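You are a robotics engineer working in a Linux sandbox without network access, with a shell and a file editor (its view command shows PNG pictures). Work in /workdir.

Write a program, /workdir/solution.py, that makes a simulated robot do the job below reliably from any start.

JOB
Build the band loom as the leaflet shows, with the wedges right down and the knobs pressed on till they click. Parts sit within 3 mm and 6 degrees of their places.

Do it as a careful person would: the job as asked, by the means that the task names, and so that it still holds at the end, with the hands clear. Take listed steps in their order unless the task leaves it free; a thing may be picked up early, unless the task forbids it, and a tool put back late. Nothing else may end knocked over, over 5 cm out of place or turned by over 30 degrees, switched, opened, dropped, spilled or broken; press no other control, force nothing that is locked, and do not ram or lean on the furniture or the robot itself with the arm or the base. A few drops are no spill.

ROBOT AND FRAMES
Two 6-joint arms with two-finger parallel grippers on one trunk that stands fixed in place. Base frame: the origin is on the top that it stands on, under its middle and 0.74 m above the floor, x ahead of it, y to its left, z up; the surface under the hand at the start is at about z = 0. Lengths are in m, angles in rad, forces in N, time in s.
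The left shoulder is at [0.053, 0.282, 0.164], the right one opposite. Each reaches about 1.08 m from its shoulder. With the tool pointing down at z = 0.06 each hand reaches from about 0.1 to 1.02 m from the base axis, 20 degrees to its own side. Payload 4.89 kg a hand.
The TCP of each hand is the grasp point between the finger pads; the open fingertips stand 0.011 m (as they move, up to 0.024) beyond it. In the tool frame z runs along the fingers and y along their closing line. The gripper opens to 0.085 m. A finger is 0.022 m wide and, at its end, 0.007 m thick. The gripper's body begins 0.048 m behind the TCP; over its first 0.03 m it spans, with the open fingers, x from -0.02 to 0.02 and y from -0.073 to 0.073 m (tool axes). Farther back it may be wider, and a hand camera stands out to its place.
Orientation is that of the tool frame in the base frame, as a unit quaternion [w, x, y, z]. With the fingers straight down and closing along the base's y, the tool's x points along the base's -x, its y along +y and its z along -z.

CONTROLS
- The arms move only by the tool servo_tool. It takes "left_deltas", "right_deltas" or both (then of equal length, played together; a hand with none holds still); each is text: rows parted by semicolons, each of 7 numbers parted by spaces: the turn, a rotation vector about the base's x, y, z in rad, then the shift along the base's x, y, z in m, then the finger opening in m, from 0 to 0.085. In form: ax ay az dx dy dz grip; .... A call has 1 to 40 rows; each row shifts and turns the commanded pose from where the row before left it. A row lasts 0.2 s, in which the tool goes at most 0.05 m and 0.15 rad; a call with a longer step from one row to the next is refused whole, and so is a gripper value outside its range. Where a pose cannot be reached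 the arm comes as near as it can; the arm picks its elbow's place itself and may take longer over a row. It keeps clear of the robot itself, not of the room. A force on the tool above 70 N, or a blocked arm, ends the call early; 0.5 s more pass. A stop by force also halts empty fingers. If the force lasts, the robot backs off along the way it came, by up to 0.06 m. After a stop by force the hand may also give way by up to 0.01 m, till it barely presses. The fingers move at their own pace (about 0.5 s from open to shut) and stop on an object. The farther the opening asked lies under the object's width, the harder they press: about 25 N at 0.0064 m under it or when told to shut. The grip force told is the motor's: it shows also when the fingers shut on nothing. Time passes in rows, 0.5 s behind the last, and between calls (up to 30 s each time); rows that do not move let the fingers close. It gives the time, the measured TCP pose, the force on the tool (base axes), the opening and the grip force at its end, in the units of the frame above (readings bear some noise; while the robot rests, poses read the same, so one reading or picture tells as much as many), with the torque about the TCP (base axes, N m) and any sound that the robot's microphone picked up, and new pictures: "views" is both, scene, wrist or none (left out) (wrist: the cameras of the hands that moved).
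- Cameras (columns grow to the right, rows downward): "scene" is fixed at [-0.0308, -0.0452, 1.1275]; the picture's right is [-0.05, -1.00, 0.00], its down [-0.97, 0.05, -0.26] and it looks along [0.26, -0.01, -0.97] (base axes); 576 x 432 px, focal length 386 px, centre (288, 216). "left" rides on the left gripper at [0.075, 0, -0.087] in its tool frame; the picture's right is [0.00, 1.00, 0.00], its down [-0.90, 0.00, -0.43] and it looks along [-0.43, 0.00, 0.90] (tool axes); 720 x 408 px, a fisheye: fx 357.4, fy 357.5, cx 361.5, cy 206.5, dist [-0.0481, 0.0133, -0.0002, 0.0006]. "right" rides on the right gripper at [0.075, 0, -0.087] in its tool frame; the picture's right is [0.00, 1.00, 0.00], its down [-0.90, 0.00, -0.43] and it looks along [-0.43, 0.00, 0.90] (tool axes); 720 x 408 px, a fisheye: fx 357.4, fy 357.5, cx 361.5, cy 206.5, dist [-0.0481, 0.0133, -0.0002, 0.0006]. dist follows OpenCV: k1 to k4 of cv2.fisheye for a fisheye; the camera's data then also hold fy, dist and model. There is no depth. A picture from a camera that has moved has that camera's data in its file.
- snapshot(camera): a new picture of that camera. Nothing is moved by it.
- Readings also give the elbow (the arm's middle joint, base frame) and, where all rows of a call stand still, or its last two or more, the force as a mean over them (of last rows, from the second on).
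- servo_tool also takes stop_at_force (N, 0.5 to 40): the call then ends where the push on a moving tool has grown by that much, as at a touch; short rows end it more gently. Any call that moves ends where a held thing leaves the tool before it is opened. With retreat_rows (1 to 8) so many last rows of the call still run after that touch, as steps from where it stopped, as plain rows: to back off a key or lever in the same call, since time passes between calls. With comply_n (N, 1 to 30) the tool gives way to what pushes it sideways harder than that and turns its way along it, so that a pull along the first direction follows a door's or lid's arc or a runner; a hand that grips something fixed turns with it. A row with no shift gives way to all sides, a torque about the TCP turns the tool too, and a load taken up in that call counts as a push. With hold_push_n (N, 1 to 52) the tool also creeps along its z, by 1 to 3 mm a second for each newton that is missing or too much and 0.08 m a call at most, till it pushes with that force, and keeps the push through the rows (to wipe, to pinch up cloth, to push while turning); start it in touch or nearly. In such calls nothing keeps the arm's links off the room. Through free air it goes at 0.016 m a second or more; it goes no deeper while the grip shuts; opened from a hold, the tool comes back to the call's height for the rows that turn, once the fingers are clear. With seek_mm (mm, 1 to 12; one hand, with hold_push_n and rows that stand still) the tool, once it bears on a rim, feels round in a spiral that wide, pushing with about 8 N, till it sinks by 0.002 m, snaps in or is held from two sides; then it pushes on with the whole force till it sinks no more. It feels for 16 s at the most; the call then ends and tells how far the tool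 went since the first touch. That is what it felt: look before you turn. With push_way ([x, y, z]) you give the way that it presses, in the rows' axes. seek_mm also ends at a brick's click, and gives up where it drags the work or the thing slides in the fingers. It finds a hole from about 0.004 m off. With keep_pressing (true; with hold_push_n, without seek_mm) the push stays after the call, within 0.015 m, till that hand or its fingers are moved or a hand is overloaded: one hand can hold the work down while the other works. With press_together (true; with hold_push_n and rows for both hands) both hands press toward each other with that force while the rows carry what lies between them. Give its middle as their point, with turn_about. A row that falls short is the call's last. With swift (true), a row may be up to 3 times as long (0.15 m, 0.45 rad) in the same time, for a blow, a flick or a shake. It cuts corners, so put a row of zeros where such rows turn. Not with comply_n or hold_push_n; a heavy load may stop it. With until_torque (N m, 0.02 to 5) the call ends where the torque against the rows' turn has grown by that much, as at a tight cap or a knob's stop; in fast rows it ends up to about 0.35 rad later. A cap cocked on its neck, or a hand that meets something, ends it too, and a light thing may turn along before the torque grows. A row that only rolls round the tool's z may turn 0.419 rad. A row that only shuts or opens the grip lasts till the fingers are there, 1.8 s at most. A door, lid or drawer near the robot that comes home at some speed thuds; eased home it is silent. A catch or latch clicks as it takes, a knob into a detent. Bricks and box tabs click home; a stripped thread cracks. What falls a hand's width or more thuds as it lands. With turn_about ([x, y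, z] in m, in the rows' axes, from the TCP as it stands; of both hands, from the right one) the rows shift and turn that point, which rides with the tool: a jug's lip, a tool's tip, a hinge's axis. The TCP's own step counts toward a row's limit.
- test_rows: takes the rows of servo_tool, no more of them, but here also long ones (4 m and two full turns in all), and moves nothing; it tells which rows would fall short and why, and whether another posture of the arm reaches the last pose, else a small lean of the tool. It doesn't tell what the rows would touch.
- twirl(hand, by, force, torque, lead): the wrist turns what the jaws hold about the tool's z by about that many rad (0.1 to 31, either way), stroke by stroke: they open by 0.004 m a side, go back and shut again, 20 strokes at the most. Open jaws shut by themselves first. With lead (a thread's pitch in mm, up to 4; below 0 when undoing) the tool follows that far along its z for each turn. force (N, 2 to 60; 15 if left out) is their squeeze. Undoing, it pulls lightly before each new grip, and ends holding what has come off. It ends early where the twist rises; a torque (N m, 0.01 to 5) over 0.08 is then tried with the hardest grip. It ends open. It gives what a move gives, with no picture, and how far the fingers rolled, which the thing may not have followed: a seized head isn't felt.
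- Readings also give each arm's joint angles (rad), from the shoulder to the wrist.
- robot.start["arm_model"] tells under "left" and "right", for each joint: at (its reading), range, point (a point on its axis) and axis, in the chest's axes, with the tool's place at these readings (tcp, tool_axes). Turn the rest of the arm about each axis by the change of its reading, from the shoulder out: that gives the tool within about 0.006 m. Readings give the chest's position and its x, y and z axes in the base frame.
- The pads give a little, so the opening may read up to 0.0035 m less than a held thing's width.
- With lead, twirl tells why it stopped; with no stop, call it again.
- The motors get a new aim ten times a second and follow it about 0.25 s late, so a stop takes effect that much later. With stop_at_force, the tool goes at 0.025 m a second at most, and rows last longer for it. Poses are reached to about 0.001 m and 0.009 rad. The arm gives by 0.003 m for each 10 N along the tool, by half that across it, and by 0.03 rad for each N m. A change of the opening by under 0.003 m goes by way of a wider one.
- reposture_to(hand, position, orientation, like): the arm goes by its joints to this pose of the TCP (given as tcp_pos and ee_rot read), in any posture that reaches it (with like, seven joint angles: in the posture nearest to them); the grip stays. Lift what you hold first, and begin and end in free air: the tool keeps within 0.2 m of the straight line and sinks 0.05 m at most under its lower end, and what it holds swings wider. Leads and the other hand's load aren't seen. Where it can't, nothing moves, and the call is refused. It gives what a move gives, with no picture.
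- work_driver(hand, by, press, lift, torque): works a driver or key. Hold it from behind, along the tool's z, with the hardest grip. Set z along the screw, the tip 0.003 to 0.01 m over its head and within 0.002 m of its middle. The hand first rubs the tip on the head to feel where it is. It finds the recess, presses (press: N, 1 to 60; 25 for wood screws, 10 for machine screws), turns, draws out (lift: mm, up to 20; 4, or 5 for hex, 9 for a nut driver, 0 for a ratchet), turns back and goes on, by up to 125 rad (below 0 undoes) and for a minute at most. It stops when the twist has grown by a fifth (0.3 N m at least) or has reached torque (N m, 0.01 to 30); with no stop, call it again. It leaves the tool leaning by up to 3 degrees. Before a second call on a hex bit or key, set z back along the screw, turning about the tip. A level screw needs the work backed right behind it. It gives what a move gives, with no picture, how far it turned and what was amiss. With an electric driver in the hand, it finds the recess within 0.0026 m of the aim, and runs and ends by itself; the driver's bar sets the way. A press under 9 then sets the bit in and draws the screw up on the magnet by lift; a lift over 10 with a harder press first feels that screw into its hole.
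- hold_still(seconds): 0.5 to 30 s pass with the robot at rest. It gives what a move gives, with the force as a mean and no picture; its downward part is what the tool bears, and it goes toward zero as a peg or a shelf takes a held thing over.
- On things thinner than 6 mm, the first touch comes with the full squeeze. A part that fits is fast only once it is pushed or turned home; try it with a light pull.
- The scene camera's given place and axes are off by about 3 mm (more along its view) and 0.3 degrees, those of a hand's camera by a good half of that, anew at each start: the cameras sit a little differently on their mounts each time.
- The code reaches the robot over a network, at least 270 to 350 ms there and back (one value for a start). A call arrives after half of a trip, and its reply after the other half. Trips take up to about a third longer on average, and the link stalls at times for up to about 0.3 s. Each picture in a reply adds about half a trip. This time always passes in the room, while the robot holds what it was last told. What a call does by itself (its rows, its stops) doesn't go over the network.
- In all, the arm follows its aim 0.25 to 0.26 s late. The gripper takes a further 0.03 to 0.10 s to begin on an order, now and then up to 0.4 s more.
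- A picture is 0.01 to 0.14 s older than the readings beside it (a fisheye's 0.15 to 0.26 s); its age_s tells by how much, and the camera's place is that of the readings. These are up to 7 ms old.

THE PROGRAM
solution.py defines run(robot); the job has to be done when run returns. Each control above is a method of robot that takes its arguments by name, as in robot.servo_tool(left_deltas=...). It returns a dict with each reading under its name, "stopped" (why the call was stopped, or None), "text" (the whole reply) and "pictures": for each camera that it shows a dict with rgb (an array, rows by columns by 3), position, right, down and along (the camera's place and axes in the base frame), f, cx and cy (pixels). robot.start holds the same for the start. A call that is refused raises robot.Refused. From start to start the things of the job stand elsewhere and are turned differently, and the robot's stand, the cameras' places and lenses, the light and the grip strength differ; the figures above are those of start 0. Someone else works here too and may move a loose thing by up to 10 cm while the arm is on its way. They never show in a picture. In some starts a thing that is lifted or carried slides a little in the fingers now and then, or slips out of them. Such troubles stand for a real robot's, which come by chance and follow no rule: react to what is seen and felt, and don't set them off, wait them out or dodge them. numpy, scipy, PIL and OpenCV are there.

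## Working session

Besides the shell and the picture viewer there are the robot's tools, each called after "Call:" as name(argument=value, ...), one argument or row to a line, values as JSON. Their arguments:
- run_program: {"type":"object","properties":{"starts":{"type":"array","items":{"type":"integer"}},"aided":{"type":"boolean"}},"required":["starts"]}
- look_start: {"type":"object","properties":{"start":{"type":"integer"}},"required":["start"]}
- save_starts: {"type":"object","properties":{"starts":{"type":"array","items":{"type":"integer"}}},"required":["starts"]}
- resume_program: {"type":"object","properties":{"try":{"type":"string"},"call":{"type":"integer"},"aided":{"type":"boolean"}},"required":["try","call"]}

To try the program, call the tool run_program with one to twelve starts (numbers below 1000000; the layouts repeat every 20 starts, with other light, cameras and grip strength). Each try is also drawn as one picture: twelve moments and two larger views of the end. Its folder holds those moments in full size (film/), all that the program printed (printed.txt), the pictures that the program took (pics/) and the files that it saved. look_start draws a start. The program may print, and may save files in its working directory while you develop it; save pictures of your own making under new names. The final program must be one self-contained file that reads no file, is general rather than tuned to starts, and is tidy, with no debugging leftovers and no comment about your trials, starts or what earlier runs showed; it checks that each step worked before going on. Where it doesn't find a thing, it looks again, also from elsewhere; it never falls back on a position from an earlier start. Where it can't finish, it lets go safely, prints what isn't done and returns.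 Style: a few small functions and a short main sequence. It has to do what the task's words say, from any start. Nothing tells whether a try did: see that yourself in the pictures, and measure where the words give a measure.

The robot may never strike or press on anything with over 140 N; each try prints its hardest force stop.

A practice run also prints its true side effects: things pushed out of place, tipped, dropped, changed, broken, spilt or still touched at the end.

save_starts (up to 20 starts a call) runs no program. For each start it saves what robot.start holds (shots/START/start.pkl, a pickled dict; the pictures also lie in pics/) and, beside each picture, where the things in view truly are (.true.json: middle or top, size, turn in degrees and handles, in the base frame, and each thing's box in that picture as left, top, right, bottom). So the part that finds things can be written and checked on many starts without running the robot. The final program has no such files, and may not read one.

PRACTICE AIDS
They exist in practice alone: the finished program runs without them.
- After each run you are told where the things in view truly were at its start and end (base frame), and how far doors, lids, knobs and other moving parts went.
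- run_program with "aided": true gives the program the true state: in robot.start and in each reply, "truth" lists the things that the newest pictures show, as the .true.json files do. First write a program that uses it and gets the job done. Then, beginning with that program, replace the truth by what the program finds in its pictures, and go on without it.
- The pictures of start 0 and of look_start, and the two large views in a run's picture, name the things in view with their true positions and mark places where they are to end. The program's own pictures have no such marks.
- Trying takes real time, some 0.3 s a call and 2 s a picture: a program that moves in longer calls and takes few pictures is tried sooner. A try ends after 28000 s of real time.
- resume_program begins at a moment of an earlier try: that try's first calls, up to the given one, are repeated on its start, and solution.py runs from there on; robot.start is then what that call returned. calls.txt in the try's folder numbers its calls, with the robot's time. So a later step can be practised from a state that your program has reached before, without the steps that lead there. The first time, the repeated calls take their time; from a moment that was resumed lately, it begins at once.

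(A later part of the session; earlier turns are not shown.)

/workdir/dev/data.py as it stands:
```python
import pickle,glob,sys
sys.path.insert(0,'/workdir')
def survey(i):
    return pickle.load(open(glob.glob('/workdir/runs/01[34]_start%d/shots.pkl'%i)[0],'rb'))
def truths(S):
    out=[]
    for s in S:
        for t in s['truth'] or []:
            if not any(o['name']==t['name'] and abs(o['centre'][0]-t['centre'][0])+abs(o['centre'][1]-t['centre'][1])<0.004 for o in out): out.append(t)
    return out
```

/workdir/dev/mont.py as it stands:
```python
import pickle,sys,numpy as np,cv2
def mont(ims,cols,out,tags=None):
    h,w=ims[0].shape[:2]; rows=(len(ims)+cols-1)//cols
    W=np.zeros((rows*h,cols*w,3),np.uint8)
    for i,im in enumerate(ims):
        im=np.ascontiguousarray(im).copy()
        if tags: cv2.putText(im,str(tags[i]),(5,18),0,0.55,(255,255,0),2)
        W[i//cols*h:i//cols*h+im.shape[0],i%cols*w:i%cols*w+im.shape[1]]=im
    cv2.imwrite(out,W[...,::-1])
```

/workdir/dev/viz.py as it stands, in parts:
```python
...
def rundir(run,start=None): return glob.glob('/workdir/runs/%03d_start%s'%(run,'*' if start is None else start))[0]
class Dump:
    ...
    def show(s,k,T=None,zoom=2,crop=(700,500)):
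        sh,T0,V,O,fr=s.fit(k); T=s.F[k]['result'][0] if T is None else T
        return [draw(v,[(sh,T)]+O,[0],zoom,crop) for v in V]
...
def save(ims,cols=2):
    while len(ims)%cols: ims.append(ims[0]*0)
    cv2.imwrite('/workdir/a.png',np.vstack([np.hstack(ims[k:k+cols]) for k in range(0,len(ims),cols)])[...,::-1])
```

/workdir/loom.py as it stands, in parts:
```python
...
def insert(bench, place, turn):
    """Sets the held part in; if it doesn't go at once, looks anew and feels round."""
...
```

```bash
cd /workdir && cat src/j_*.py dev/hooks.py dev/t_wall.py dev/viz.py dev/mk.sh dev/build.sh
```

```text
# ---------------------------------------------------------------- handling a part

def pick(bench, thing, plan):
    """Looks at the thing from just above, and grips it."""
    bench.focus, thing.pose = thing, thing.pose @ plan.source_turn
    arm, grasp = bench.use(plan.hand), plan.grasp
    arm.grasp, arm.opening = grasp, grasp.opening
    bench.travel(raised(thing.pose @ grasp.tool, HOVER))
    if not bench.refit(thing, [arm.view()], *LOOSENESS.get(thing.shape, LOOSE)):
        raise Trouble(f'the {NAMES[thing.shape]} is not where it was')
    arm.follow([raised(thing.pose @ grasp.tool, HOVER * 0.8)])
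    if arm.push(-HOVER * 0.8 * UP, 5 * MM) > 3 * MM:
        raise Trouble(f'the fingers met something on their way to the {NAMES[thing.shape]}')
    arm.grip(0)
    if abs(arm.width - grasp.width + 1 * MM) > 4 * MM:
        raise Trouble(f'the grip missed the {NAMES[thing.shape]}')
    arm.held, arm.offset, arm.source = thing, inv(grasp.tool), thing.pose
    draw_out(bench)


def draw_out(bench):
    """Draws a held part that is partly in a place back out of it."""
    arm, base = bench.arm, bench.base.pose
    for place in bench.free_places():
        back = (place.entry - inv(base) @ arm.held.pose)[:3, 3]
        if place.shape is arm.held.shape and 0 < -back @ place.way < 0.05 and norm(np.cross(back, place.way)) < 6 * MM:
            arm.follow([pose(*base[:3, :3] @ place.way * (back @ place.way)) @ arm.tool], 0.005)


def set_down(bench, T, slack=5 * MM):
    """Carries the held thing to T, lowers it till it touches and lets go."""
    arm = bench.arm
    bench.travel(raised(T @ inv(arm.offset), 28 * MM))
    if arm.push(-30 * MM * UP, 3 * MM, 4) > 2 * MM + slack:
        raise Trouble(f'the {NAMES[arm.held.shape]} met something on its way down')
    arm.release()


def put_aside(bench, thing):
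    """Moves the thing to a free spot outside the building's room, from where it can go on to its place."""
    shape, terrain = thing.shape, bench.terrain(thing)
    bench.focus = thing
    thing.moves += 1
    if thing.moves > 5:
        raise Trouble(f'no good spot was found for the {NAMES[shape]}')
    reserved = [(BASE, T) for T in drag_path(bench.base.pose, [bench.site])[0]] + [(SITE, bench.site)]
    onward = [costs_into(place, bench.site[None], terrain)[0] for place in bench.free_places() if place.shape is shape]
    spot = free_spot(shape, costs_at(shape, thing.pose[None], terrain)[0], np.min(onward, 0), thing.pose[:3, 3],
                     bench.terrain(thing, also=reserved))
    plan = plan_move(shape, thing.pose, [spot], terrain)
    pick(bench, thing, plan)
    set_down(bench, spot @ plan.target_turn)


def in_the_way(bench, shape, places):
    """The loose parts that stand where the shape would at one of the places."""
    return [thing for thing in bench.loose() if overlaps(thing.shape, thing.pose, shape, np.array(places)).any()]


def make_room(bench):
    """Drags the base to where the loom can be built, if it isn't there, and clears its way first."""
    base, loose = bench.base, bench.all(SIDE) + bench.all(KNOB)
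    bench.site = choose_site(base.pose, [(thing.shape, thing.pose) for thing in loose], bench.solids(),
                             bench.terrain(base, *loose))
    distance, angle, _ = deviation(BASE, base.pose, bench.site)
    if distance > 8 * MM or angle > 4 * DEG:
        for thing in in_the_way(bench, BASE, drag_path(base.pose, [bench.site])[0]):
            put_aside(bench, thing)
        plan = plan_move(BASE, base.pose, drag_path(base.pose, [bench.site])[0], bench.terrain(base))
        if not np.isfinite(plan.cost):
            raise Trouble('there is no way to drag the base')
        pick(bench, base, plan)
        bench.arm.follow(list(drag_path(base.pose, [bench.site])[0] @ plan.grasp.tool), 0.008)
        bench.arm.release()
        if not bench.refit(base, [bench.arm.view()]):
            raise Trouble('the base did not follow the hand')
    bench.has_room = True


# ---------------------------------------------------------------- putting a part in its place

PROBES = np.array([(0, 0), (0.9, 0), (-0.9, 0), (0, 0.9), (0, -0.9)]) * MM  # across the way in


def look_in_hand(bench, view):
    """Measures how the held thing sits between the fingers."""
    arm, thing = bench.arm, bench.arm.held
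    freedom = freedom_of([0.5, 2, 0.5], [1.5, 0.4, 2.5], arm.tool, thing.pose[:3, 3] - arm.tool[:3, 3])
    found = fit(thing.shape, thing.pose, [view], bench.solids(thing), freedom)
    if found.quality > FAIR_FIT:
        thing.pose, arm.offset = found.pose, inv(arm.tool) @ found.pose


def loom_frame(bench, place, view):
    """Where the base is according to the parts that carry the place, as the view shows them."""
    if not bench.refit(bench.base, [view], (0, 0, 2), (4, 4, 0.1)):
        raise Trouble('the loom is not where it was')
    if place.shape in (SIDE, WEDGE):
        return bench.base.pose
    sides, y = sorted(bench.all(SIDE), key=lambda side: side.place.home[0, 3]), place.home[1, 3]
    for side in sides:
        bench.refit(side, [view], (0, 0, 0.4), (1, 1, 0.1))
    a, b = (apply(side.pose, np.array([[y, 0, 0]]))[0] for side in sides)
    return pose(*(a + b)[:2] / 2, 0, np.arctan2(*(b - a)[1::-1])) @ pose(y=-y)


def stand_on_table(arm):
    """Lowers the held side till its foot lies flat on the table, which tells how it sits in the hand."""
    if arm.push(-14 * MM * UP, 2 * MM) < 1.5 * MM:
        raise Trouble('the side did not meet the table')
    arm.offset = inv(arm.tool) @ pose(*arm.held.pose[:2, 3], 0, heading(arm.held.pose))


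def finds_stub(bench, place, way):
    """Starts the held knob on its stub. A miss meets no force, for the loom is light, but shifts the loom."""
    before = bench.base.pose @ place.home
    bench.arm.push(way * 9 * MM, 2 * MM)
    seen = bench.refit(bench.base, [bench.arm.view()], (0, 0, 2), (4, 4, 0.1))
    return seen and (bench.base.pose @ place.home - before)[:3, 3] @ way < 2.5 * MM


def goes_in(bench, frame, place, turn, probe):
    """Pushes the held part in from the place's entry, off its middle by the probe; tells whether it went home."""
    arm, way = bench.arm, frame[:3, :3] @ place.way
    entry = pose(*probe[0] * frame[:3, 1] + probe[1] * np.cross(way, frame[:3, 1])) @ frame @ place.entry @ turn
    if place.shape is SIDE:
        arm.follow([raised(entry, 8 * MM) @ inv(arm.offset)], 0.01)
        stand_on_table(arm)
        entry = raised(entry, 0.8 * MM)
    arm.settle(entry, way)
    if place.shape is not KNOB or finds_stub(bench, place, way):
        depth = (frame @ place.home - arm.held.pose)[:3, 3] @ way + place.overshoot
        if arm.push(way * depth, 2 * MM) < place.overshoot + 7 * MM:
            return True
    arm.follow([entry @ inv(arm.offset)], 0.01)
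    return False


def insert(bench, place, turn):
    """Sets the held part in; if it doesn't go at once, looks anew and feels round."""
    arm = bench.arm
    for (measured, reach), probe in itertools.product(((False, 1), (True, 1), (False, 2.2)), PROBES):
        view = arm.view()
        if not probe.any():
            arm.offset = inv(arm.grasp.tool)
            arm.held.pose = arm.tool @ arm.offset
        if measured and not probe.any() or place.shape is KNOB:
            look_in_hand(bench, view)
        if goes_in(bench, loom_frame(bench, place, view), place, turn, probe * reach):
            return
    raise Trouble(f'the {NAMES[place.shape]} does not go in')


def sits(bench, thing, place, views):
    """Whether the views show the thing in the place."""
    turns = (0.7, 0.7, 1) if len(views) == 1 else (2, 2, 2)
    return bench.refit(thing, views, turns, (2, 2, 1.5)) and bench.fills(thing, place)


def choose_move(bench, places):
    """The best loose part for one of the places, that place, the plan, and what must be moved first."""
    shape, base, options = places[0].shape, bench.base.pose, []
    for thing, place in itertools.product([thing for thing in bench.loose() if thing.shape is shape], places):
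        targets = [base @ place.hover, base @ place.home]
        blockers = [other for other in in_the_way(bench, shape, targets) if other is not thing and shape is SIDE]
        plan = plan_move(shape, thing.pose, targets, bench.terrain(thing, *blockers))
        cost = (min(plan.cost, 50) + 10 * len(blockers) + 10 * norm((thing.pose - targets[0])[:3, 3])
                + (plan.hand != bench.arm.hand) + 100 * (not thing.seen))
        options.append((cost, thing, place, plan, blockers))
    _, thing, place, plan, blockers = min(options, key=lambda option: option[0])
    if shape is SIDE:
        blockers += [other for other in in_the_way(bench, SITE, [base]) if other.shape is KNOB and other.moves < 2]
    return thing, place, plan, blockers + [thing] * int(plan.cost > 12 + 10 * thing.moves)


def mount(bench, places):
    """Puts a loose part in one of the places, or first moves one from where it hinders or is hard to take."""
    bench.site = bench.base.pose
    thing, place, plan, to_move = choose_move(bench, places)
    if to_move:
        return put_aside(bench, to_move[0])
    pick(bench, thing, plan)
    bench.travel(bench.base.pose @ place.hover @ plan.target_turn @ inv(bench.arm.offset))
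    insert(bench, place, plan.target_turn)
    bench.arm.release()
    view = bench.arm.view()
    seen = bench.refit(bench.base, [view])
    thing.pose = bench.base.pose @ place.home
    if not (seen and sits(bench, thing, place, [view])):
        raise Trouble(f'the {NAMES[thing.shape]} does not sit in its place')
    thing.place = place


def click_knob(bench, knob):
    """Pinches the knob against the side till it clicks."""
    bench.focus, pinches = knob, PINCHES[np.sign(knob.place.home[1, 3])]
    costs = grasp_costs(pinches, TURNS[BASE], bench.base.pose[None], bench.terrain(knob, *bench.all(BEAM)))
    costs = costs[0, :, :, 0] + [[hand != bench.arm.hand] for hand in HANDS]
    if not np.isfinite(costs.min()):
        raise Trouble('there is no way to pinch the knob')
    h, g = np.unravel_index(costs.argmin(), costs.shape)
    arm = bench.use(list(HANDS)[h])
    arm.grasp, arm.opening = pinches[g], pinches[g].opening
    bench.travel(raised(bench.base.pose @ arm.grasp.tool, HOVER))
    if arm.push(-HOVER * UP, 5 * MM) > 3 * MM:
        raise Trouble('the fingers met something on their way to the knob')
    heard = any('snap' in reply['text'] for reply in (arm.grip(0), arm.send(STILL * 3)))
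    knob.clicked = heard or abs(arm.width - arm.grasp.width) < 1 * MM
    arm.release()
    bench.refit(bench.base, [arm.view()])
    if not knob.clicked:
        raise Trouble('the knob did not click')
    knob.pose = bench.base.pose @ knob.place.home


# ---------------------------------------------------------------- the job

MAX_TROUBLES = 12


def inspect(bench):
    """Looks at the loom from three sides; a part that doesn't sit counts as loose again."""
    views = bench.look_around(bench.base.pose[:3, 3], 0.3, 3)
    if not (views and bench.refit(bench.base, views)):
        raise Trouble('the loom is not where it was')
    for thing in bench.things:
        if thing.place and not sits(bench, thing, thing.place, views):
            bench.focus, thing.place, thing.clicked = thing, None, False
            raise Trouble(f'the {NAMES[thing.shape]} does not sit in its place')


def free_hand(bench):
    """Puts what the hand holds back where it came from, lets go and rises."""
    arm = bench.arm
    if arm.held and arm.held is not bench.base:
        draw_out(bench)
        set_down(bench, arm.source, slack=1)
    elif arm.grasp:
        arm.release()


def take_stock(bench):
    """Finds out where things are after a trouble."""
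    free_hand(bench)
    thing = bench.focus
    bench.look_again(thing.pose[:3, 3])
    if not (thing.seen and bench.base.seen):
        bench.locate(sum(bench.survey(0.03).values(), []), [bench.base] + bench.loose())
    for thing, place in itertools.product(bench.loose(), bench.free_places()):
        if thing.seen and thing.shape is place.shape and bench.fills(thing, place):
            thing.place = place


def build(bench):
    """Does what is left of the leaflet's steps, in their order."""
    if not bench.has_room:
        make_room(bench)
    while True:
        for knob in bench.all(KNOB):
            if knob.place and not knob.clicked:
                click_knob(bench, knob)
        free = bench.free_places()
        if not free:
            return inspect(bench)
        mount(bench, [place for place in free if place.shape is free[0].shape])


def attempt(bench, *steps):
    """Takes the steps; tells whether all of them worked."""
    try:
        for step in steps:
            step(bench)
    except (Trouble, bench.robot.Refused) as trouble:
        print(f'Trouble: {trouble}.')
        return False
    return True


def run(robot):
    bench = Bench(robot)
    done = any(attempt(bench, take_stock if bench.explored else Bench.explore, build) for _ in range(MAX_TROUBLES))
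    if not attempt(bench, free_hand):
        attempt(bench, lambda bench: bench.arm.release())
    attempt(bench, Bench.park)
    missing = [f'{NAMES[place.shape]} not in place' for place in bench.free_places()]
    missing += ['knob not clicked' for knob in bench.all(KNOB) if knob.place and not knob.clicked]
    print('The loom is built.' if done else f'Not done: {", ".join(missing) or "the last check"}.')


# ======================= development hooks
import pickle as _pk, time as _tm, sys as _sys, traceback as _tb
_LOG = open('log.txt', 'w'); _VIEWS = []; _FITS = []; _ST = dict(truth=None, calls=0, t=0)
def _log(*a): __import__('builtins').print('[%d]' % _ST['calls'], *a, file=_LOG, flush=True)
def _r(v, k=1000, d=1): return ' '.join(('%.' + str(d) + 'f') % (x * k) for x in np.ravel(v))
_TN = {BASE: 'loom base', SIDE: 'loom side', WEDGE: 'loom wedge', BEAM: 'loom beam', KNOB: 'beam knob', HEDDLE: 'heddle', SHUTTLE: 'stick shuttle', RACK: 'wedge holder', CRADLE: 'beam holder'}
def _terr(shape, T, views):
    c = apply(T, shape.middle[None])[0]
    L = [np.array(t['centre']) for v in views for t in (v.truth or []) if t['name'] == _TN[shape]]
    if not L: return ''
    return 'err ' + _r(c - min(L, key=lambda p: norm(p - c)), d=0)
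class _Robot:
    def __init__(s, r): s.r = r; s.start = r.start; s.Refused = r.Refused
    def __getattr__(s, n):
        def f(**k):
            d = getattr(s.r, n)(**k); _ST['calls'] += 1
            if d.get('pictures'): _ST['truth'] = d.get('truth')
            if 't' in d: _ST['t'] = d['t']; _ST['last'] = d
            extra = [l[:110] for l in d.get('text', '').split('\n') if l.startswith('heard') or 'reach' in l]
            if d.get('stopped') or extra: _log('      !', str(d.get('stopped'))[:60], extra)
            return d
        return f
_view = Arm.view
def _v(s):
    v = _view(s); v.truth = _ST['truth']; v.index = len(_VIEWS); v.hand = s.hand
    _VIEWS.append(dict(pic={k: x for k, x in v.picture.items() if k != 'rgb'}, tool=v.tool, opening=v.opening, hand=s.hand, truth=v.truth, call=_ST['calls']))
    return v
Arm.view = _v
_fit = fit
def fit(shape, T, views, others, freedom):
    f = _fit(shape, T, views, others, freedom); who = _sys._getframe(1).f_code.co_name
    if who in ('refit', 'look_in_hand'):
        up = _sys._getframe(2).f_code.co_name if who == 'refit' else 'hand'
        d = twist_between(T, f.pose); m = apply(f.pose, shape.middle[None]) - apply(T, shape.middle[None])
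        _log('    fit#%d %s %s v%s q%.2f n%d d %s / %s' % (len(_FITS), up[:6], NAMES[shape], ','.join(str(v.index) for v in views), f.quality, f.count, _r(m @ T[:3, :3]), _r(d[:3] @ T[:3, :3], 1 / DEG)), _terr(shape, f.pose, views))
        _FITS.append(dict(who=up, shape=NAMES[shape], T=T, views=[v.index for v in views], cams=[v.camera for v in views], others=[(NAMES[s], P) for s, P in others], freedom=freedom, result=tuple(f)))
    return f
def _wrap(obj, name, before=None, after=None):
    f = obj[name] if isinstance(obj, dict) else getattr(obj, name)
    def g(*a, **k):
        if before: _log(before(*a, **k))
        r = f(*a, **k)
        if after: _log(after(r, *a, **k))
        return r
    g.__name__ = name
    obj.__setitem__(name, g) if isinstance(obj, dict) else setattr(obj, name, g)
_G = globals()
_wrap(_G, 'search', after=lambda r, s, vol, *a: '  search %s q%.2f n%d at %s %s' % (NAMES[s], r.quality, r.count, _r(r.pose[:3, 3], d=0), _terr(s, r.pose, vol.views)))
_wrap(_G, 'calibrate', after=lambda r, T, v: 'calibrate %s %s' % (['%s | %s' % (_r(twist_between(np.eye(4), c)[:3]), _r(c[:3, 3])) for c in r[1].values()], _terr(BASE, r[0], sum(v.values(), []))))
_wrap(_G, 'choose_site', after=lambda r, base, *a: 'site %s %d' % (_r((r - base)[:2, 3], d=0), wrapped(heading(r) - heading(base)) / DEG))
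_wrap(_G, 'pick', before=lambda b, t, p: 'PICK %s %s at %s lean %d cost %.1f t=%d cpu=%d' % (NAMES[t.shape], p.hand, _r(t.pose[:3, 3], d=0), np.arccos(np.clip(-(t.pose @ p.source_turn @ p.grasp.tool)[2, 2], -1, 1)) / DEG, p.cost, _ST['t'], _tm.process_time()))
_wrap(_G, 'put_aside', before=lambda b, t: 'ASIDE ' + NAMES[t.shape])
_wrap(_G, 'insert', before=lambda b, p, t: '  insert %s' % _r(p.home[:3, 3], d=0))
_wrap(_G, 'inspect', before=lambda b: 'INSPECT')
_wrap(_G, 'click_knob', before=lambda b, k: 'CLICK')
_wrap(_G, 'finds_stub', after=lambda r, *a: '    stub %s' % r)
_print = print
def print(*a, **k):
    _log('SAY', *a)
    if not str(a[0]).startswith('Trouble'): _print(str(a[0])[:60])
_wrap(_G, 'sits', after=lambda r, b, t, p, *a: '  sits %s %s %s' % (NAMES[t.shape], r, _r(np.array(deviation(t.shape, t.pose, b.base.pose @ p.home)[:2]) * [1000, 1 / DEG], 1)))
_wrap(Arm, 'push', after=lambda r, s, sh, *a: '    push %.0f left %.1f f %s' % (norm(sh) * 1000, r * 1000, _r(_ST['last'][s.hand + '_ft_force'], 1)))
_wrap(Arm, 'grip', after=lambda r, s, o: '    grip %.0f -> %.1f' % (o * 1000, s.width * 1000))
_wrap(Arm, 'settle', after=lambda r, s, g, w: '    settle %s' % _r(twist_between(s.held.pose, g)))
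_mg = Bench.map_ground
def _m(s, vol):
    _mg(s, vol); h = np.maximum(np.maximum(s.fixed, s.clutter), heights_of(s.solids()))
    cv2.imwrite('ground.png', (np.sqrt(np.clip(h / 0.27, 0, 1)) * 255).astype(np.uint8)[::-1, ::-1])
Bench.map_ground = _m
_run = run
def run(robot):
    try: _run(_Robot(robot))
    except Exception: _log('CRASH', _tb.format_exc()); print('CRASH')
    _log('END t=%d cpu=%d' % (_ST['t'], _tm.process_time()))
    _pk.dump(dict(views=_VIEWS, fits=_FITS), open('dump.pkl', 'wb'))
import sys; sys.path.insert(0,'dev')
from viz import *
ims=[]
for i in range(20):
    S=survey(i); V=[view_of(s) for s in S if s['hand']=='right']; tr=truths(S)
    tot=np.zeros(CELLS); cnt=np.zeros(CELLS)
    for v in V:
        px=v.project(FLOOR); sh=v.shows(px); l=sample(v.image[...,1].copy(),px)
        both=sh[:,4:]&sh[:,:-4]
        tot[:,2:-2]+=np.clip(l[:,4:]-l[:,:-4],-.15,.15)*both; cnt[:,2:-2]+=both
    m=tot/np.maximum(cnt,1); prof=m[150:420,:330].mean(0); k=np.argmax(prof); k2=np.argmin(prof)
    print(i,'peg',[t['centre'][1] for t in tr if t['name']=='yarn peg'][:1],'max %.3f %.3f min %.3f %.3f'%(k*CELL+CORNER[1],prof[k],k2*CELL+CORNER[1],prof[k2]),'minthing %.2f'%min(t['centre'][1] for t in tr))
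    ims.append(np.dstack([np.clip(128+m*800,0,255).astype(np.uint8)[100:450,:400][::-1,::-1]]*3)[::1,::1])
save([cv2.resize(i,None,fx=.75,fy=.75,interpolation=cv2.INTER_AREA) for i in ims],5)
import sys,pickle,glob; sys.path[:0]=['/workdir','/workdir/dev']
from loom import *
from mont import mont
from data import *
import loom
def truth_pose(t):
    n=t['name']; c=np.array(t['centre']); y=t['yaw']*DEG
    M={'loom base':(BASE,0),'loom side':(SIDE,90),'loom wedge':(WEDGE,90),'loom beam':(BEAM,90),'beam knob':(KNOB,0),'heddle':(HEDDLE,0),'stick shuttle':(SHUTTLE,0),'wedge holder':(RACK,90),'beam holder':(CRADLE,90)}
    if n not in M: return None
    s,o=M[n]; y+=o*DEG
    if s is BEAM and np.cos(y)>0: y+=np.pi
    if s is RACK and np.cos(y)<0: y+=np.pi
    T=pose(*c,y,pitch=np.pi/2 if s is KNOB else 0)@pose(*-s.middle)
    if s in (BASE,SIDE,RACK,CRADLE): T[2,3]=0
    return s,T
def view_of(s,corr=np.eye(4)): return View(s['pic'],s['T'],s.get('width',0.085),corr)
def draw(view,things,which=None,zoom=2,crop=None):
    im=cv2.resize(view.picture['rgb'],None,fx=zoom,fy=zoom,interpolation=cv2.INTER_CUBIC); allp=[]
    for k,(s,T) in enumerate(things):
        if which is not None and k not in which: continue
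        P,_=visible_edges(s,T,view,things[:k]+things[k+1:])
        px=(view.project(P)+0.5)*zoom-0.5; allp.append(px)
        for p in px: cv2.circle(im,(int(p[0]*8),int(p[1]*8)),6,(0,255,0),-1,cv2.LINE_AA,3)
    if crop and allp and len(np.vstack(allp)):
        a=np.vstack(allp); c=(a.min(0)+a.max(0))/2; w,h=crop
        x=int(np.clip(c[0]-w/2,0,im.shape[1]-w)); y=int(np.clip(c[1]-h/2,0,im.shape[0]-h)); im=im[y:y+h,x:x+w]
    elif crop: im=im[:crop[1],:crop[0]]
    return im
NAME={id(getattr(loom,n)):n for n in 'BASE SIDE WEDGE BEAM KNOB HEDDLE SHUTTLE RACK CRADLE'.split()}
def load(run):
    S=pickle.load(open(glob.glob('/workdir/runs/%03d_*'%run)[0]+'/shots.pkl','rb'))
    for s in S:
        if 'T' not in s:
            s['T']=np.eye(4); s['T'][:3,:3]=s['R']; s['T'][:3,3]=s['p']
    return S
import json,os
from PIL import Image
def rundir(run,start=None): return glob.glob('/workdir/runs/%03d_start%s'%(run,'*' if start is None else start))[0]
class Dump:
    def __init__(s,d):
        s.d=d; D=pickle.load(open(d+'/dump.pkl','rb')); s.V=D['views']; s.F=D['fits']
        s.files=[f for f in sorted(glob.glob(d+'/pics/*.png'),key=lambda f:int(os.path.basename(f).split('_')[0])) if not os.path.basename(f).startswith('000')]
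        s.corr={}
        for f in s.F:
            for k,c in zip(f['views'],f['cams']): s.corr[s.V[k]['hand']]=inv(camera_pose(s.V[k]['pic']))@c
    def view(s,k):
        v=s.V[k]; p=dict(v['pic'],rgb=np.array(Image.open(s.files[k]).convert('RGB')))
        w=View(p,v['tool'],v['opening'],s.corr.get(v['hand'],np.eye(4))); w.truth=v['truth']; w.hand=v['hand']; return w
    def fit(s,k):
        f=s.F[k]; return SH[f['shape']],f['T'],[s.view(i) for i in f['views']],[(SH[n],T) for n,T in f['others']],f['freedom']
    def show(s,k,T=None,zoom=2,crop=(700,500)):
        sh,T0,V,O,fr=s.fit(k); T=s.F[k]['result'][0] if T is None else T
        return [draw(v,[(sh,T)]+O,[0],zoom,crop) for v in V]
SH={n:s for s,n in NAMES.items()}
def save(ims,cols=2):
    while len(ims)%cols: ims.append(ims[0]*0)
    cv2.imwrite('/workdir/a.png',np.vstack([np.hstack(ims[k:k+cols]) for k in range(0,len(ims),cols)])[...,::-1])
#!/bin/bash
cd /workdir; bash dev/build.sh; cat loom.py dev/hooks.py > solution.py; python3 -m py_compile solution.py
#!/bin/bash
cd /workdir; cat src/[a-z]_*.py > loom.py
```

View /workdir/start0/pics/000_scene.png

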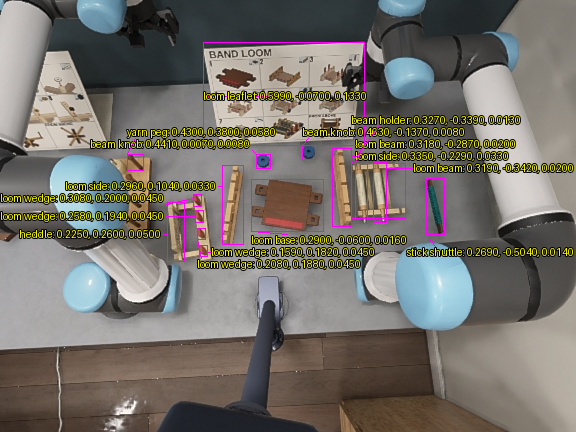

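```bash
cd /workdir && ls runs/021_start40 runs/021_start40/film shots | head -60; cat dev/data.py dev/t_plan.py; grep -n "heddle" runs/021_start40/log.txt | head -40
```

```text
runs/021_start40:
calls.txt
dump.pkl
film
film.png
ground.png
log.txt
pics
printed.txt
solution.py

runs/021_start40/film:
00_0s.png
01_50s.png
02_92s.png
03_164s.png
04_280s.png
05_395s.png
06_490s.png
07_686s.png
08_942s.png
09_1226s.png
10_1361s.png
11_1599s.png

shots:
0
1
10
11
12
13
14
15
16
17
18
19
2
3
4
5
6
7
8
9
import pickle,glob,sys
sys.path.insert(0,'/workdir')
def survey(i):
    return pickle.load(open(glob.glob('/workdir/runs/01[34]_start%d/shots.pkl'%i)[0],'rb'))
def truths(S):
    out=[]
    for s in S:
        for t in s['truth'] or []:
            if not any(o['name']==t['name'] and abs(o['centre'][0]-t['centre'][0])+abs(o['centre'][1]-t['centre'][1])<0.004 for o in out): out.append(t)
    return out
from t_lay import *
import time,traceback
class Fake:
    def __init__(s,i):
        s.start=pickle.load(open(f'/workdir/shots/{i}/start.pkl','rb')); s.T={h:parked(h) for h in HANDS}; s.calls=0; s.rows=0
        s.start.update(s.reply('left',0.085)); s.start.update(s.reply('right',0.085))
    def reply(s,h,w): return {h+'_tcp_pos':s.T[h][:3,3],h+'_ee_rot':np.roll(Rotation.from_matrix(s.T[h][:3,:3]).as_quat(),1),h+'_width':w,'stopped':None,'text':'snap'}
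    def servo_tool(s,stop_at_force=None,**k):
        (key,txt),=k.items(); h=key.split('_')[0]; R=np.array([[float(v) for v in r.split()] for r in txt.split(';')]); assert len(R)<=40
        assert norm(R[:,3:6],axis=1).max()<=0.05 and norm(R[:,:3],axis=1).max()<=0.15
        s.calls+=1; s.rows+=len(R)
        for r in R: s.T[h]=moved(s.T[h],r[:6])
        return s.reply(h,R[-1,6] or s.b.arms[h].grasp.width)
EV=[]
def explore(b):
    b.arms['left'].robot.b=b; tt=all_truth(I); P=[t for t in map(truth_pose,tt) if t]
    for th in b.things:
        k=next((k for k,(s,T) in enumerate(P) if s is th.shape),None)
        if k is not None: th.pose=P.pop(k)[1]; th.seen=True
    for th in b.things:
        if th.pose is None:
            if th.shape is RACK:
                H=b.hints(RACK); th.pose=min(H,key=lambda T:norm(T[:2,3]-b.all(HEDDLE)[0].pose[:2,3]))
            else: th.pose=pose(*b.all(BEAM)[0].pose[:2,3],0,heading(b.all(BEAM)[0].pose)); th.pose=pose(y=min(t.pose[1,3] for t in b.all(BEAM))-th.pose[1,3])@th.pose@pose(x=0.0)
    x,y=np.indices(CELLS)*CELL+CORNER[:,None,None]; b.fixed[:]=0
    for t in tt:
        if 'leaflet' in t['name']:
            a=t['yaw']*DEG+np.pi/2; u=(x-t['centre'][0])*np.cos(a)+(y-t['centre'][1])*np.sin(a)+0.0965; v=-(x-t['centre'][0])*np.sin(a)+(y-t['centre'][1])*np.cos(a)
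            b.fixed=np.maximum(b.fixed,np.clip(u*np.tan(55*DEG),0,0.27)*(abs(v)<0.22)).astype(np.float32)
        elif truth_pose(t) is None: b.clutter[np.hypot(x-t['centre'][0],y-t['centre'][1])<0.02]=0.125
    b.fixed[np.hypot(x,y)<0.05]=0.1; b.fixed[np.hypot(x-0.06,abs(y)-0.42)<0.08]=0.1
    b.fixed[y<min(-0.62,min(T[1,3] for _,T in b.solids())-0.13)]=0.2
    b.clutter[(y>0.68)|(y<-0.92)|(x<0)]=0.125
    b.explored=True; global B,START; B=b; START=b.solids()
Bench.explore=explore; Bench.refit=lambda *a,**k:True; Arm.view=lambda s:None; loom.look_in_hand=lambda *a:None
Bench.look_again=lambda *a:None; loom.stand_on_table=lambda *a:None; Fake.Refused=KeyError
def wrap(name,after):
    f=getattr(loom,name)
    def g(*a,**k):
        r=f(*a,**k); after(r,*a,**k); return r
    setattr(loom,name,g)
TR=[]
def on_route(r,hand,start,goal,hull,terrain,low):
    if low:
        P=np.array(r); z=apply(P,hull)[...,2].min(1); EV.append('^%d'%(z.max()*1000)); TR.append(P[:,:3,3])
wrap('route',on_route)
wrap('pick',lambda r,b,t,p:EV.append(' %s%s%s'%(p.hand[0].upper(),NAMES[t.shape][:2],'' if b.arm.tool[2,2]<-0.99 else '/%d'%(np.arccos(-b.arm.tool[2,2])/DEG))))
wrap('put_aside',lambda r,b,t:(EV.append('*'),ASIDE.append((t.shape,t.pose))))
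wrap('choose_site',lambda r,base,*a:EV.append('site %d,%d,%d'%(*(r-base)[:2,3]*1000,wrapped(heading(r)-heading(base))/DEG)))
ims=[]
import os
if os.environ.get('V'): wrap('plan_move',lambda r,s,*a:EV.append('(%.1f)'%r.cost))
_pa=loom.put_aside
def pa(*a):
    if a[1].moves>2:
        b,t=a; filled=[o.place for o in b.things]
        for p in sum(STEPS,[]):
            if p.shape is t.shape and p not in filled:
                print('into',np.round((b.site@p.home)[:3,3],2),np.round(costs_into(p,b.site[None],b.terrain(t))[0],1).tolist(),np.round(costs_into(p,b.site[None],b.terrain(b.base,*[o for o in b.things if o.place or o.shape is KNOB]))[0],1).tolist())
                for o in b.things:
                    if o is not t and (o.place or o is b.base):
                        c=costs_into(p,b.site[None],b.terrain(*[q for q in b.things if q is not o and (q.place or q is b.base or q is t)]))[0]
                        print(NAMES[o.shape],np.round((inv(b.site)@o.pose)[:3,3],3),np.round(c[1],1))
        print('at',np.round(t.pose[:3,3],3),np.round(costs_at(t.shape,t.pose[None],b.terrain(t))[0],1).tolist())
        raise RuntimeError('loop')
    return _pa(*a)
loom.put_aside=pa
def shape_on(im,s,T,col):
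    cv2.polylines(im,[cv2.convexHull(np.array([px(p) for p in apply(T,s.outline)]))],True,col,1)
for I in map(int,sys.argv[1:]):
    EV.clear(); TR.clear(); ASIDE=[]; F=Fake(I); t=time.time()
    try: loom.run(F)
    except Exception: print(traceback.format_exc()[-300:])
    print(I,''.join(EV),'| %d calls %d rows %.0fs'%(F.calls,F.rows,time.time()-t),flush=True)
    im=canvas()
    for s,T in START: shape_on(im,s,T,(0,150,0))
    for t_ in all_truth(I):
        if truth_pose(t_) is None: rect(im,t_,(0,0,255))
    for s,T in ASIDE: shape_on(im,s,T,(255,0,255))
    shape_on(im,SITE,B.base.pose,(255,0,0)); cv2.circle(im,px(apply(B.base.pose,np.array([[0.12,0,0]]))[0]),3,(255,0,0),-1)
    cv2.putText(im,str(I),(2,14),0,0.5,(0,0,0)); cv2.imwrite('/tmp/plan%d.png'%I,im[...,::-1])
14:[36]   search heddle q0.55 n567 at 225 261 8 err -0 1 0
298:[423] PICK heddle left at 225 261 8 lean 0 cost 2.3 t=1012 cpu=171
299:[426]     fit#102 pick heddle v87 q0.69 n110 d -0.8 -1.8 0.1 / 0.0 0.0 -1.2 err -1 0 0
333:[469]     fit#118 hand heddle v93 q0.71 n49 d -1.6 0.3 -0.5 / -0.1 0.2 -0.2 err 0 0 1
394:[549] SAY Trouble: the heddle does not go in.
398:[560]     fit#149 locate heddle v104,103,105 q0.50 n853 d -1.2 -0.8 -0.8 / -0.4 -0.0 0.1 err -0 1 2
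400:[560] PICK heddle left at 227 264 10 lean 19 cost 2.3 t=1259 cpu=182
401:[562]     fit#151 pick heddle v106 q0.63 n90 d -0.5 -0.2 -0.0 / 0.2 -0.1 -0.1 err 0 2 2
435:[602]     fit#167 hand heddle v112 q0.36 n40 d 0.6 -0.5 0.9 / -0.1 -0.6 -0.3 err 1 6 2
496:[683] SAY Trouble: the heddle does not go in.
500:[694]     fit#198 locate heddle v124,123,122 q0.17 n880 d 3.4 7.6 0.1 / 0.2 0.2 -1.9 err 13 -43 41
502:[694]   search heddle q0.49 n1071 at 215 258 30 err -0 -0 3
503:[694] ASIDE heddle
504:[694] SAY Trouble: there is no way to move the heddle.
505:[701]     fit#200 locate heddle v127,125,126 q0.46 n1074 d 0.0 0.1 -0.2 / 0.2 -0.0 0.1 err -0 -1 3
507:[701] ASIDE heddle
508:[701] SAY Trouble: there is no way to move the heddle.
509:[708]     fit#202 locate heddle v129,128,130 q0.45 n1111 d -0.4 -0.3 -0.0 / 0.5 -0.1 -0.1 err -0 -1 3
511:[708] ASIDE heddle
512:[708] SAY Trouble: there is no way to move the heddle.
513:[715]     fit#204 locate heddle v131,133,132 q0.46 n1088 d 0.1 0.5 0.2 / -0.1 -0.1 0.2 err -0 -1 2
515:[715] ASIDE heddle
516:[715] SAY Trouble: there is no way to move the heddle.
517:[722]     fit#206 locate heddle v135,136,134 q0.47 n1087 d 0.1 0.2 -0.0 / 0.1 0.5 -0.4 err -0 -1 2
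519:[722] ASIDE heddle
520:[722] SAY Trouble: there is no way to move the heddle.
521:[723] SAY Not done: heddle not in place, shuttle not in place.
```

```bash
cd /workdir && sed -n 255,345p runs/021_start40/log.txt | cut -c1-150; tail -30 runs/021_start40/printed.txt | cut -c1-400
```

```text
[376]     push 14 left -0.7 f 0.4 -0.6 0.7
[377]     grip 51 -> 51.1
[379]     fit#89 mount base v79 q0.40 n168 d -4.2 -0.7 0.1 / -0.0 0.0 1.1 err 1 -1 2
[379]     fit#90 sits knob v79 q0.49 n110 d 2.3 -1.6 -0.6 / -0.0 0.2 -0.4 err -1 0 2
[379]   sits knob True 2.8 0.5
[379] CLICK
[381]     push 50 left 0.3 f -1.1 0.3 -0.6
[382]       ! None ['heard: snap']
[382]     grip 0 -> 30.3
[384]     grip 58 -> 58.0
[386]     fit#91 click_ base v80 q0.46 n139 d 5.4 -0.6 0.0 / -0.0 0.0 0.4 err -1 -2 2
[386] ASIDE knob
[386] PICK knob right at 464 -135 8 lean 45 cost 4.4 t=923 cpu=167
[389]     fit#92 pick knob v81 q0.40 n98 d -0.1 0.1 1.0 / -0.0 -0.0 -0.0 err -0 2 0
[391]     push 40 left -0.6 f 0.1 0.2 -1.1
[392]     grip 0 -> 40.2
[394]       ! stopped in row 11 (right hand): the force on the tool change []
[394]     push 30 left 3.2 f -0.5 0.3 0.0
[395]     grip 51 -> 51.3
[396] PICK knob right at 433 -92 21 lean 0 cost 5.3 t=958 cpu=168
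[398]     fit#93 pick knob v82 q0.67 n120 d -1.8 2.8 -0.0 / -0.0 0.0 0.2 err 1 2 1
[400]     push 40 left 0.9 f -0.1 0.1 0.3
[401]     grip 0 -> 39.4
[402]   insert 93 -92 52
[403]     fit#94 hand knob v83 q0.61 n94 d -0.5 -0.1 0.3 / -0.0 0.1 -0.0 err 0 1 2
[403]     fit#95 loom_f base v83 q0.36 n88 d -1.1 1.3 -0.0 / 0.0 -0.0 -0.2 err 1 -1 2
[403]     fit#96 loom_f side v83 q0.00 n0 d 0.0 0.0 0.0 / 0.0 0.0 0.0 err 1 -0 3
[403]     fit#97 loom_f side v83 q0.45 n89 d 0.1 0.9 -0.0 / 0.0 0.0 0.2 err 1 1 1
[410]     settle 2.3 0.9 -1.8 0.5 -0.9 -0.4
[411]     push 9 left 0.9 f 0.1 -0.8 0.7
[412]     fit#98 finds_ base v84 q0.34 n117 d 0.3 -1.9 0.0 / -0.0 0.0 0.8 err -1 -1 2
[412]     stub True
[413]     push 12 left -0.7 f -0.4 -1.2 2.2
[414]     grip 51 -> 51.2
[416]     fit#99 mount base v85 q0.45 n231 d -0.3 1.1 0.0 / 0.0 -0.0 -1.3 err -0 -2 2
[416]     fit#100 sits knob v85 q0.54 n114 d -2.2 0.3 1.1 / -0.0 0.3 0.1 err 1 1 3
[416]   sits knob True 2.5 0.4
[416] CLICK
[418]     push 50 left 0.3 f -0.6 0.0 0.3
[419]       ! None ['heard: snap']
[419]     grip 0 -> 30.3
[421]     grip 58 -> 58.0
[423]     fit#101 click_ base v86 q0.56 n256 d 1.3 -0.1 0.0 / 0.0 -0.0 -0.5 err 0 2 2
[423] PICK heddle left at 225 261 8 lean 0 cost 2.3 t=1012 cpu=171
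[426]     fit#102 pick heddle v87 q0.69 n110 d -0.8 -1.8 0.1 / 0.0 0.0 -1.2 err -1 0 0
[428]     push 40 left 1.7 f 0.0 -0.3 0.8
[429]     grip 0 -> 12.1
[430]   insert 0 0 33
[431]     fit#103 loom_f base v88 q0.65 n299 d 1.6 -0.4 -0.0 / 0.0 -0.0 -0.5 err -0 0 2
[431]     fit#104 loom_f side v88 q0.68 n211 d -0.6 -0.5 -0.0 / -0.0 0.0 -0.5 err 0 1 3
[431]     fit#105 loom_f side v88 q0.63 n189 d 2.0 -1.1 -0.0 / 0.0 0.0 0.8 err -0 1 1
[438]     settle -1.6 -1.2 3.8 -0.1 0.4 -1.2
[439]       ! stopped in row 12 (left hand): the force on the tool changed []
[439]     push 33 left 12.3 f -0.1 0.0 0.4
[441]     fit#106 loom_f base v89 q0.67 n282 d -0.3 0.2 -0.0 / -0.0 0.0 0.3 err -0 1 2
[441]     fit#107 loom_f side v89 q0.66 n220 d 0.5 -0.1 -0.0 / -0.0 0.0 -0.0 err 0 1 3
[441]     fit#108 loom_f side v89 q0.61 n137 d -0.9 -0.4 0.0 / -0.0 -0.0 -0.0 err 0 1 1
[448]     settle 4.4 0.9 0.1 0.2 -0.2 -0.7
[449]       ! stopped in row 13 (left hand): the force on the tool changed []
[449]     push 33 left 12.5 f -0.7 -1.0 0.7
[451]     fit#109 loom_f base v90 q0.68 n274 d -0.3 0.4 -0.0 / 0.0 -0.0 -0.1 err 0 1 2
[451]     fit#110 loom_f side v90 q0.68 n221 d 0.3 -0.2 -0.0 / 0.0 -0.0 0.1 err 0 1 3
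[451]     fit#111 loom_f side v90 q0.62 n140 d 0.6 -0.2 -0.0 / -0.0 -0.0 -0.1 err 0 1 1
[453]     settle -1.2 1.6 0.3 -0.1 -0.2 -0.7
[454]       ! stopped in row 13 (left hand): the force on the tool changed []
[454]     push 33 left 12.0 f 0.1 0.4 0.4
[456]     fit#112 loom_f base v91 q0.66 n275 d -0.0 -0.1 -0.0 / -0.0 0.0 0.1 err 0 1 2
[456]     fit#113 loom_f side v91 q0.66 n215 d -0.4 0.2 -0.0 / 0.0 -0.0 0.0 err 1 1 3
[456]     fit#114 loom_f side v91 q0.63 n145 d -0.9 0.4 0.0 / -0.0 -0.0 -0.0 err 0 2 1
[460]     settle -0.4 -2.8 -2.5 0.1 0.2 -0.2
[461]       ! stopped in row 13 (left hand): the force on the tool changed []
[461]     push 32 left 12.1 f 0.6 0.0 0.2
[463]     fit#115 loom_f base v92 q0.66 n303 d 0.5 -0.2 -0.0 / 0.0 -0.0 -0.1 err -0 0 2
[463]     fit#116 loom_f side v92 q0.66 n219 d 0.6 0.1 -0.0 / 0.0 -0.0 0.1 err 0 0 3
[463]     fit#117 loom_f side v92 q0.64 n151 d 0.4 -0.1 0.0 / -0.0 -0.0 -0.0 err -1 1 1
[466]     settle 1.6 1.2 -3.4 -0.0 0.1 0.5
[467]       ! stopped in row 12 (left hand): the force on the tool changed []
[467]     push 32 left 12.5 f 1.1 -1.8 0.3
[469]     fit#118 hand heddle v93 q0.71 n49 d -1.6 0.3 -0.5 / -0.1 0.2 -0.2 err 0 0 1
[469]     fit#119 loom_f base v93 q0.67 n280 d -0.3 0.2 -0.0 / 0.0 -0.0 -0.0 err 0 1 2
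[469]     fit#120 loom_f side v93 q0.65 n222 d 0.5 -0.1 -0.0 / 0.0 -0.0 0.2 err 1 0 2
[469]     fit#121 loom_f side v93 q0.66 n142 d 0.6 -0.2 -0.0 / 0.0 0.0 0.0 err 0 1 1
[476]     settle 2.8 0.1 4.6 0.1 0.4 0.0
[477]       ! stopped in row 13 (left hand): the force on the tool changed []
[477]     push 32 left 12.1 f -0.7 -0.6 0.7
[479]     fit#122 loom_f base v94 q0.68 n289 d 0.0 -0.1 -0.0 / 0.0 -0.0 -0.0 err 0 1 2
[479]     fit#123 loom_f side v94 q0.68 n217 d -0.5 0.1 -0.0 / 0.0 -0.0 0.0 err 0 1 2
[479]     fit#124 loom_f side v94 q0.64 n149 d -0.3 0.3 0.0 / 0.0 0.0 0.0 err -0 1 1
[480]     settle -1.5 -0.8 -0.2 -0.1 0.3 0.3
[481]       ! stopped in row 13 (left hand): the force on the tool changed []
[481]     push 32 left 11.9 f -0.2 0.3 1.1
Trouble: the grip missed the base.
Trouble: the side does not sit in its place.
Trouble: the beam does not sit in its place.
Trouble: the beam does not sit in its place.
Trouble: the knob does not sit in its place.
Trouble: the heddle does not go in.
Trouble: the heddle does not go in.
Trouble: there is no way to move the heddle.
Trouble: there is no way to move the heddle.
Trouble: there is no way to move the heddle.
Trouble: there is no way to move the heddle.
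Trouble: there is no way to move the heddle.
Not done: heddle not in place, shuttle not in place.
```

```bash
cd /workdir && rm -f a.png && cat > /tmp/v.py <<'E'
import sys; sys.path.insert(0,'/workdir/dev')
from viz import *
D=Dump(rundir(21,40))
ims=[D.show(103,zoom=2,crop=(900,600))[0],D.show(118,zoom=2,crop=(900,600))[0]]+D.show(200,zoom=3,crop=(900,600))[:2]
save(ims,2)
E
OMP_NUM_THREADS=1 python3 /tmp/v.py
```

```text
(no output)
```

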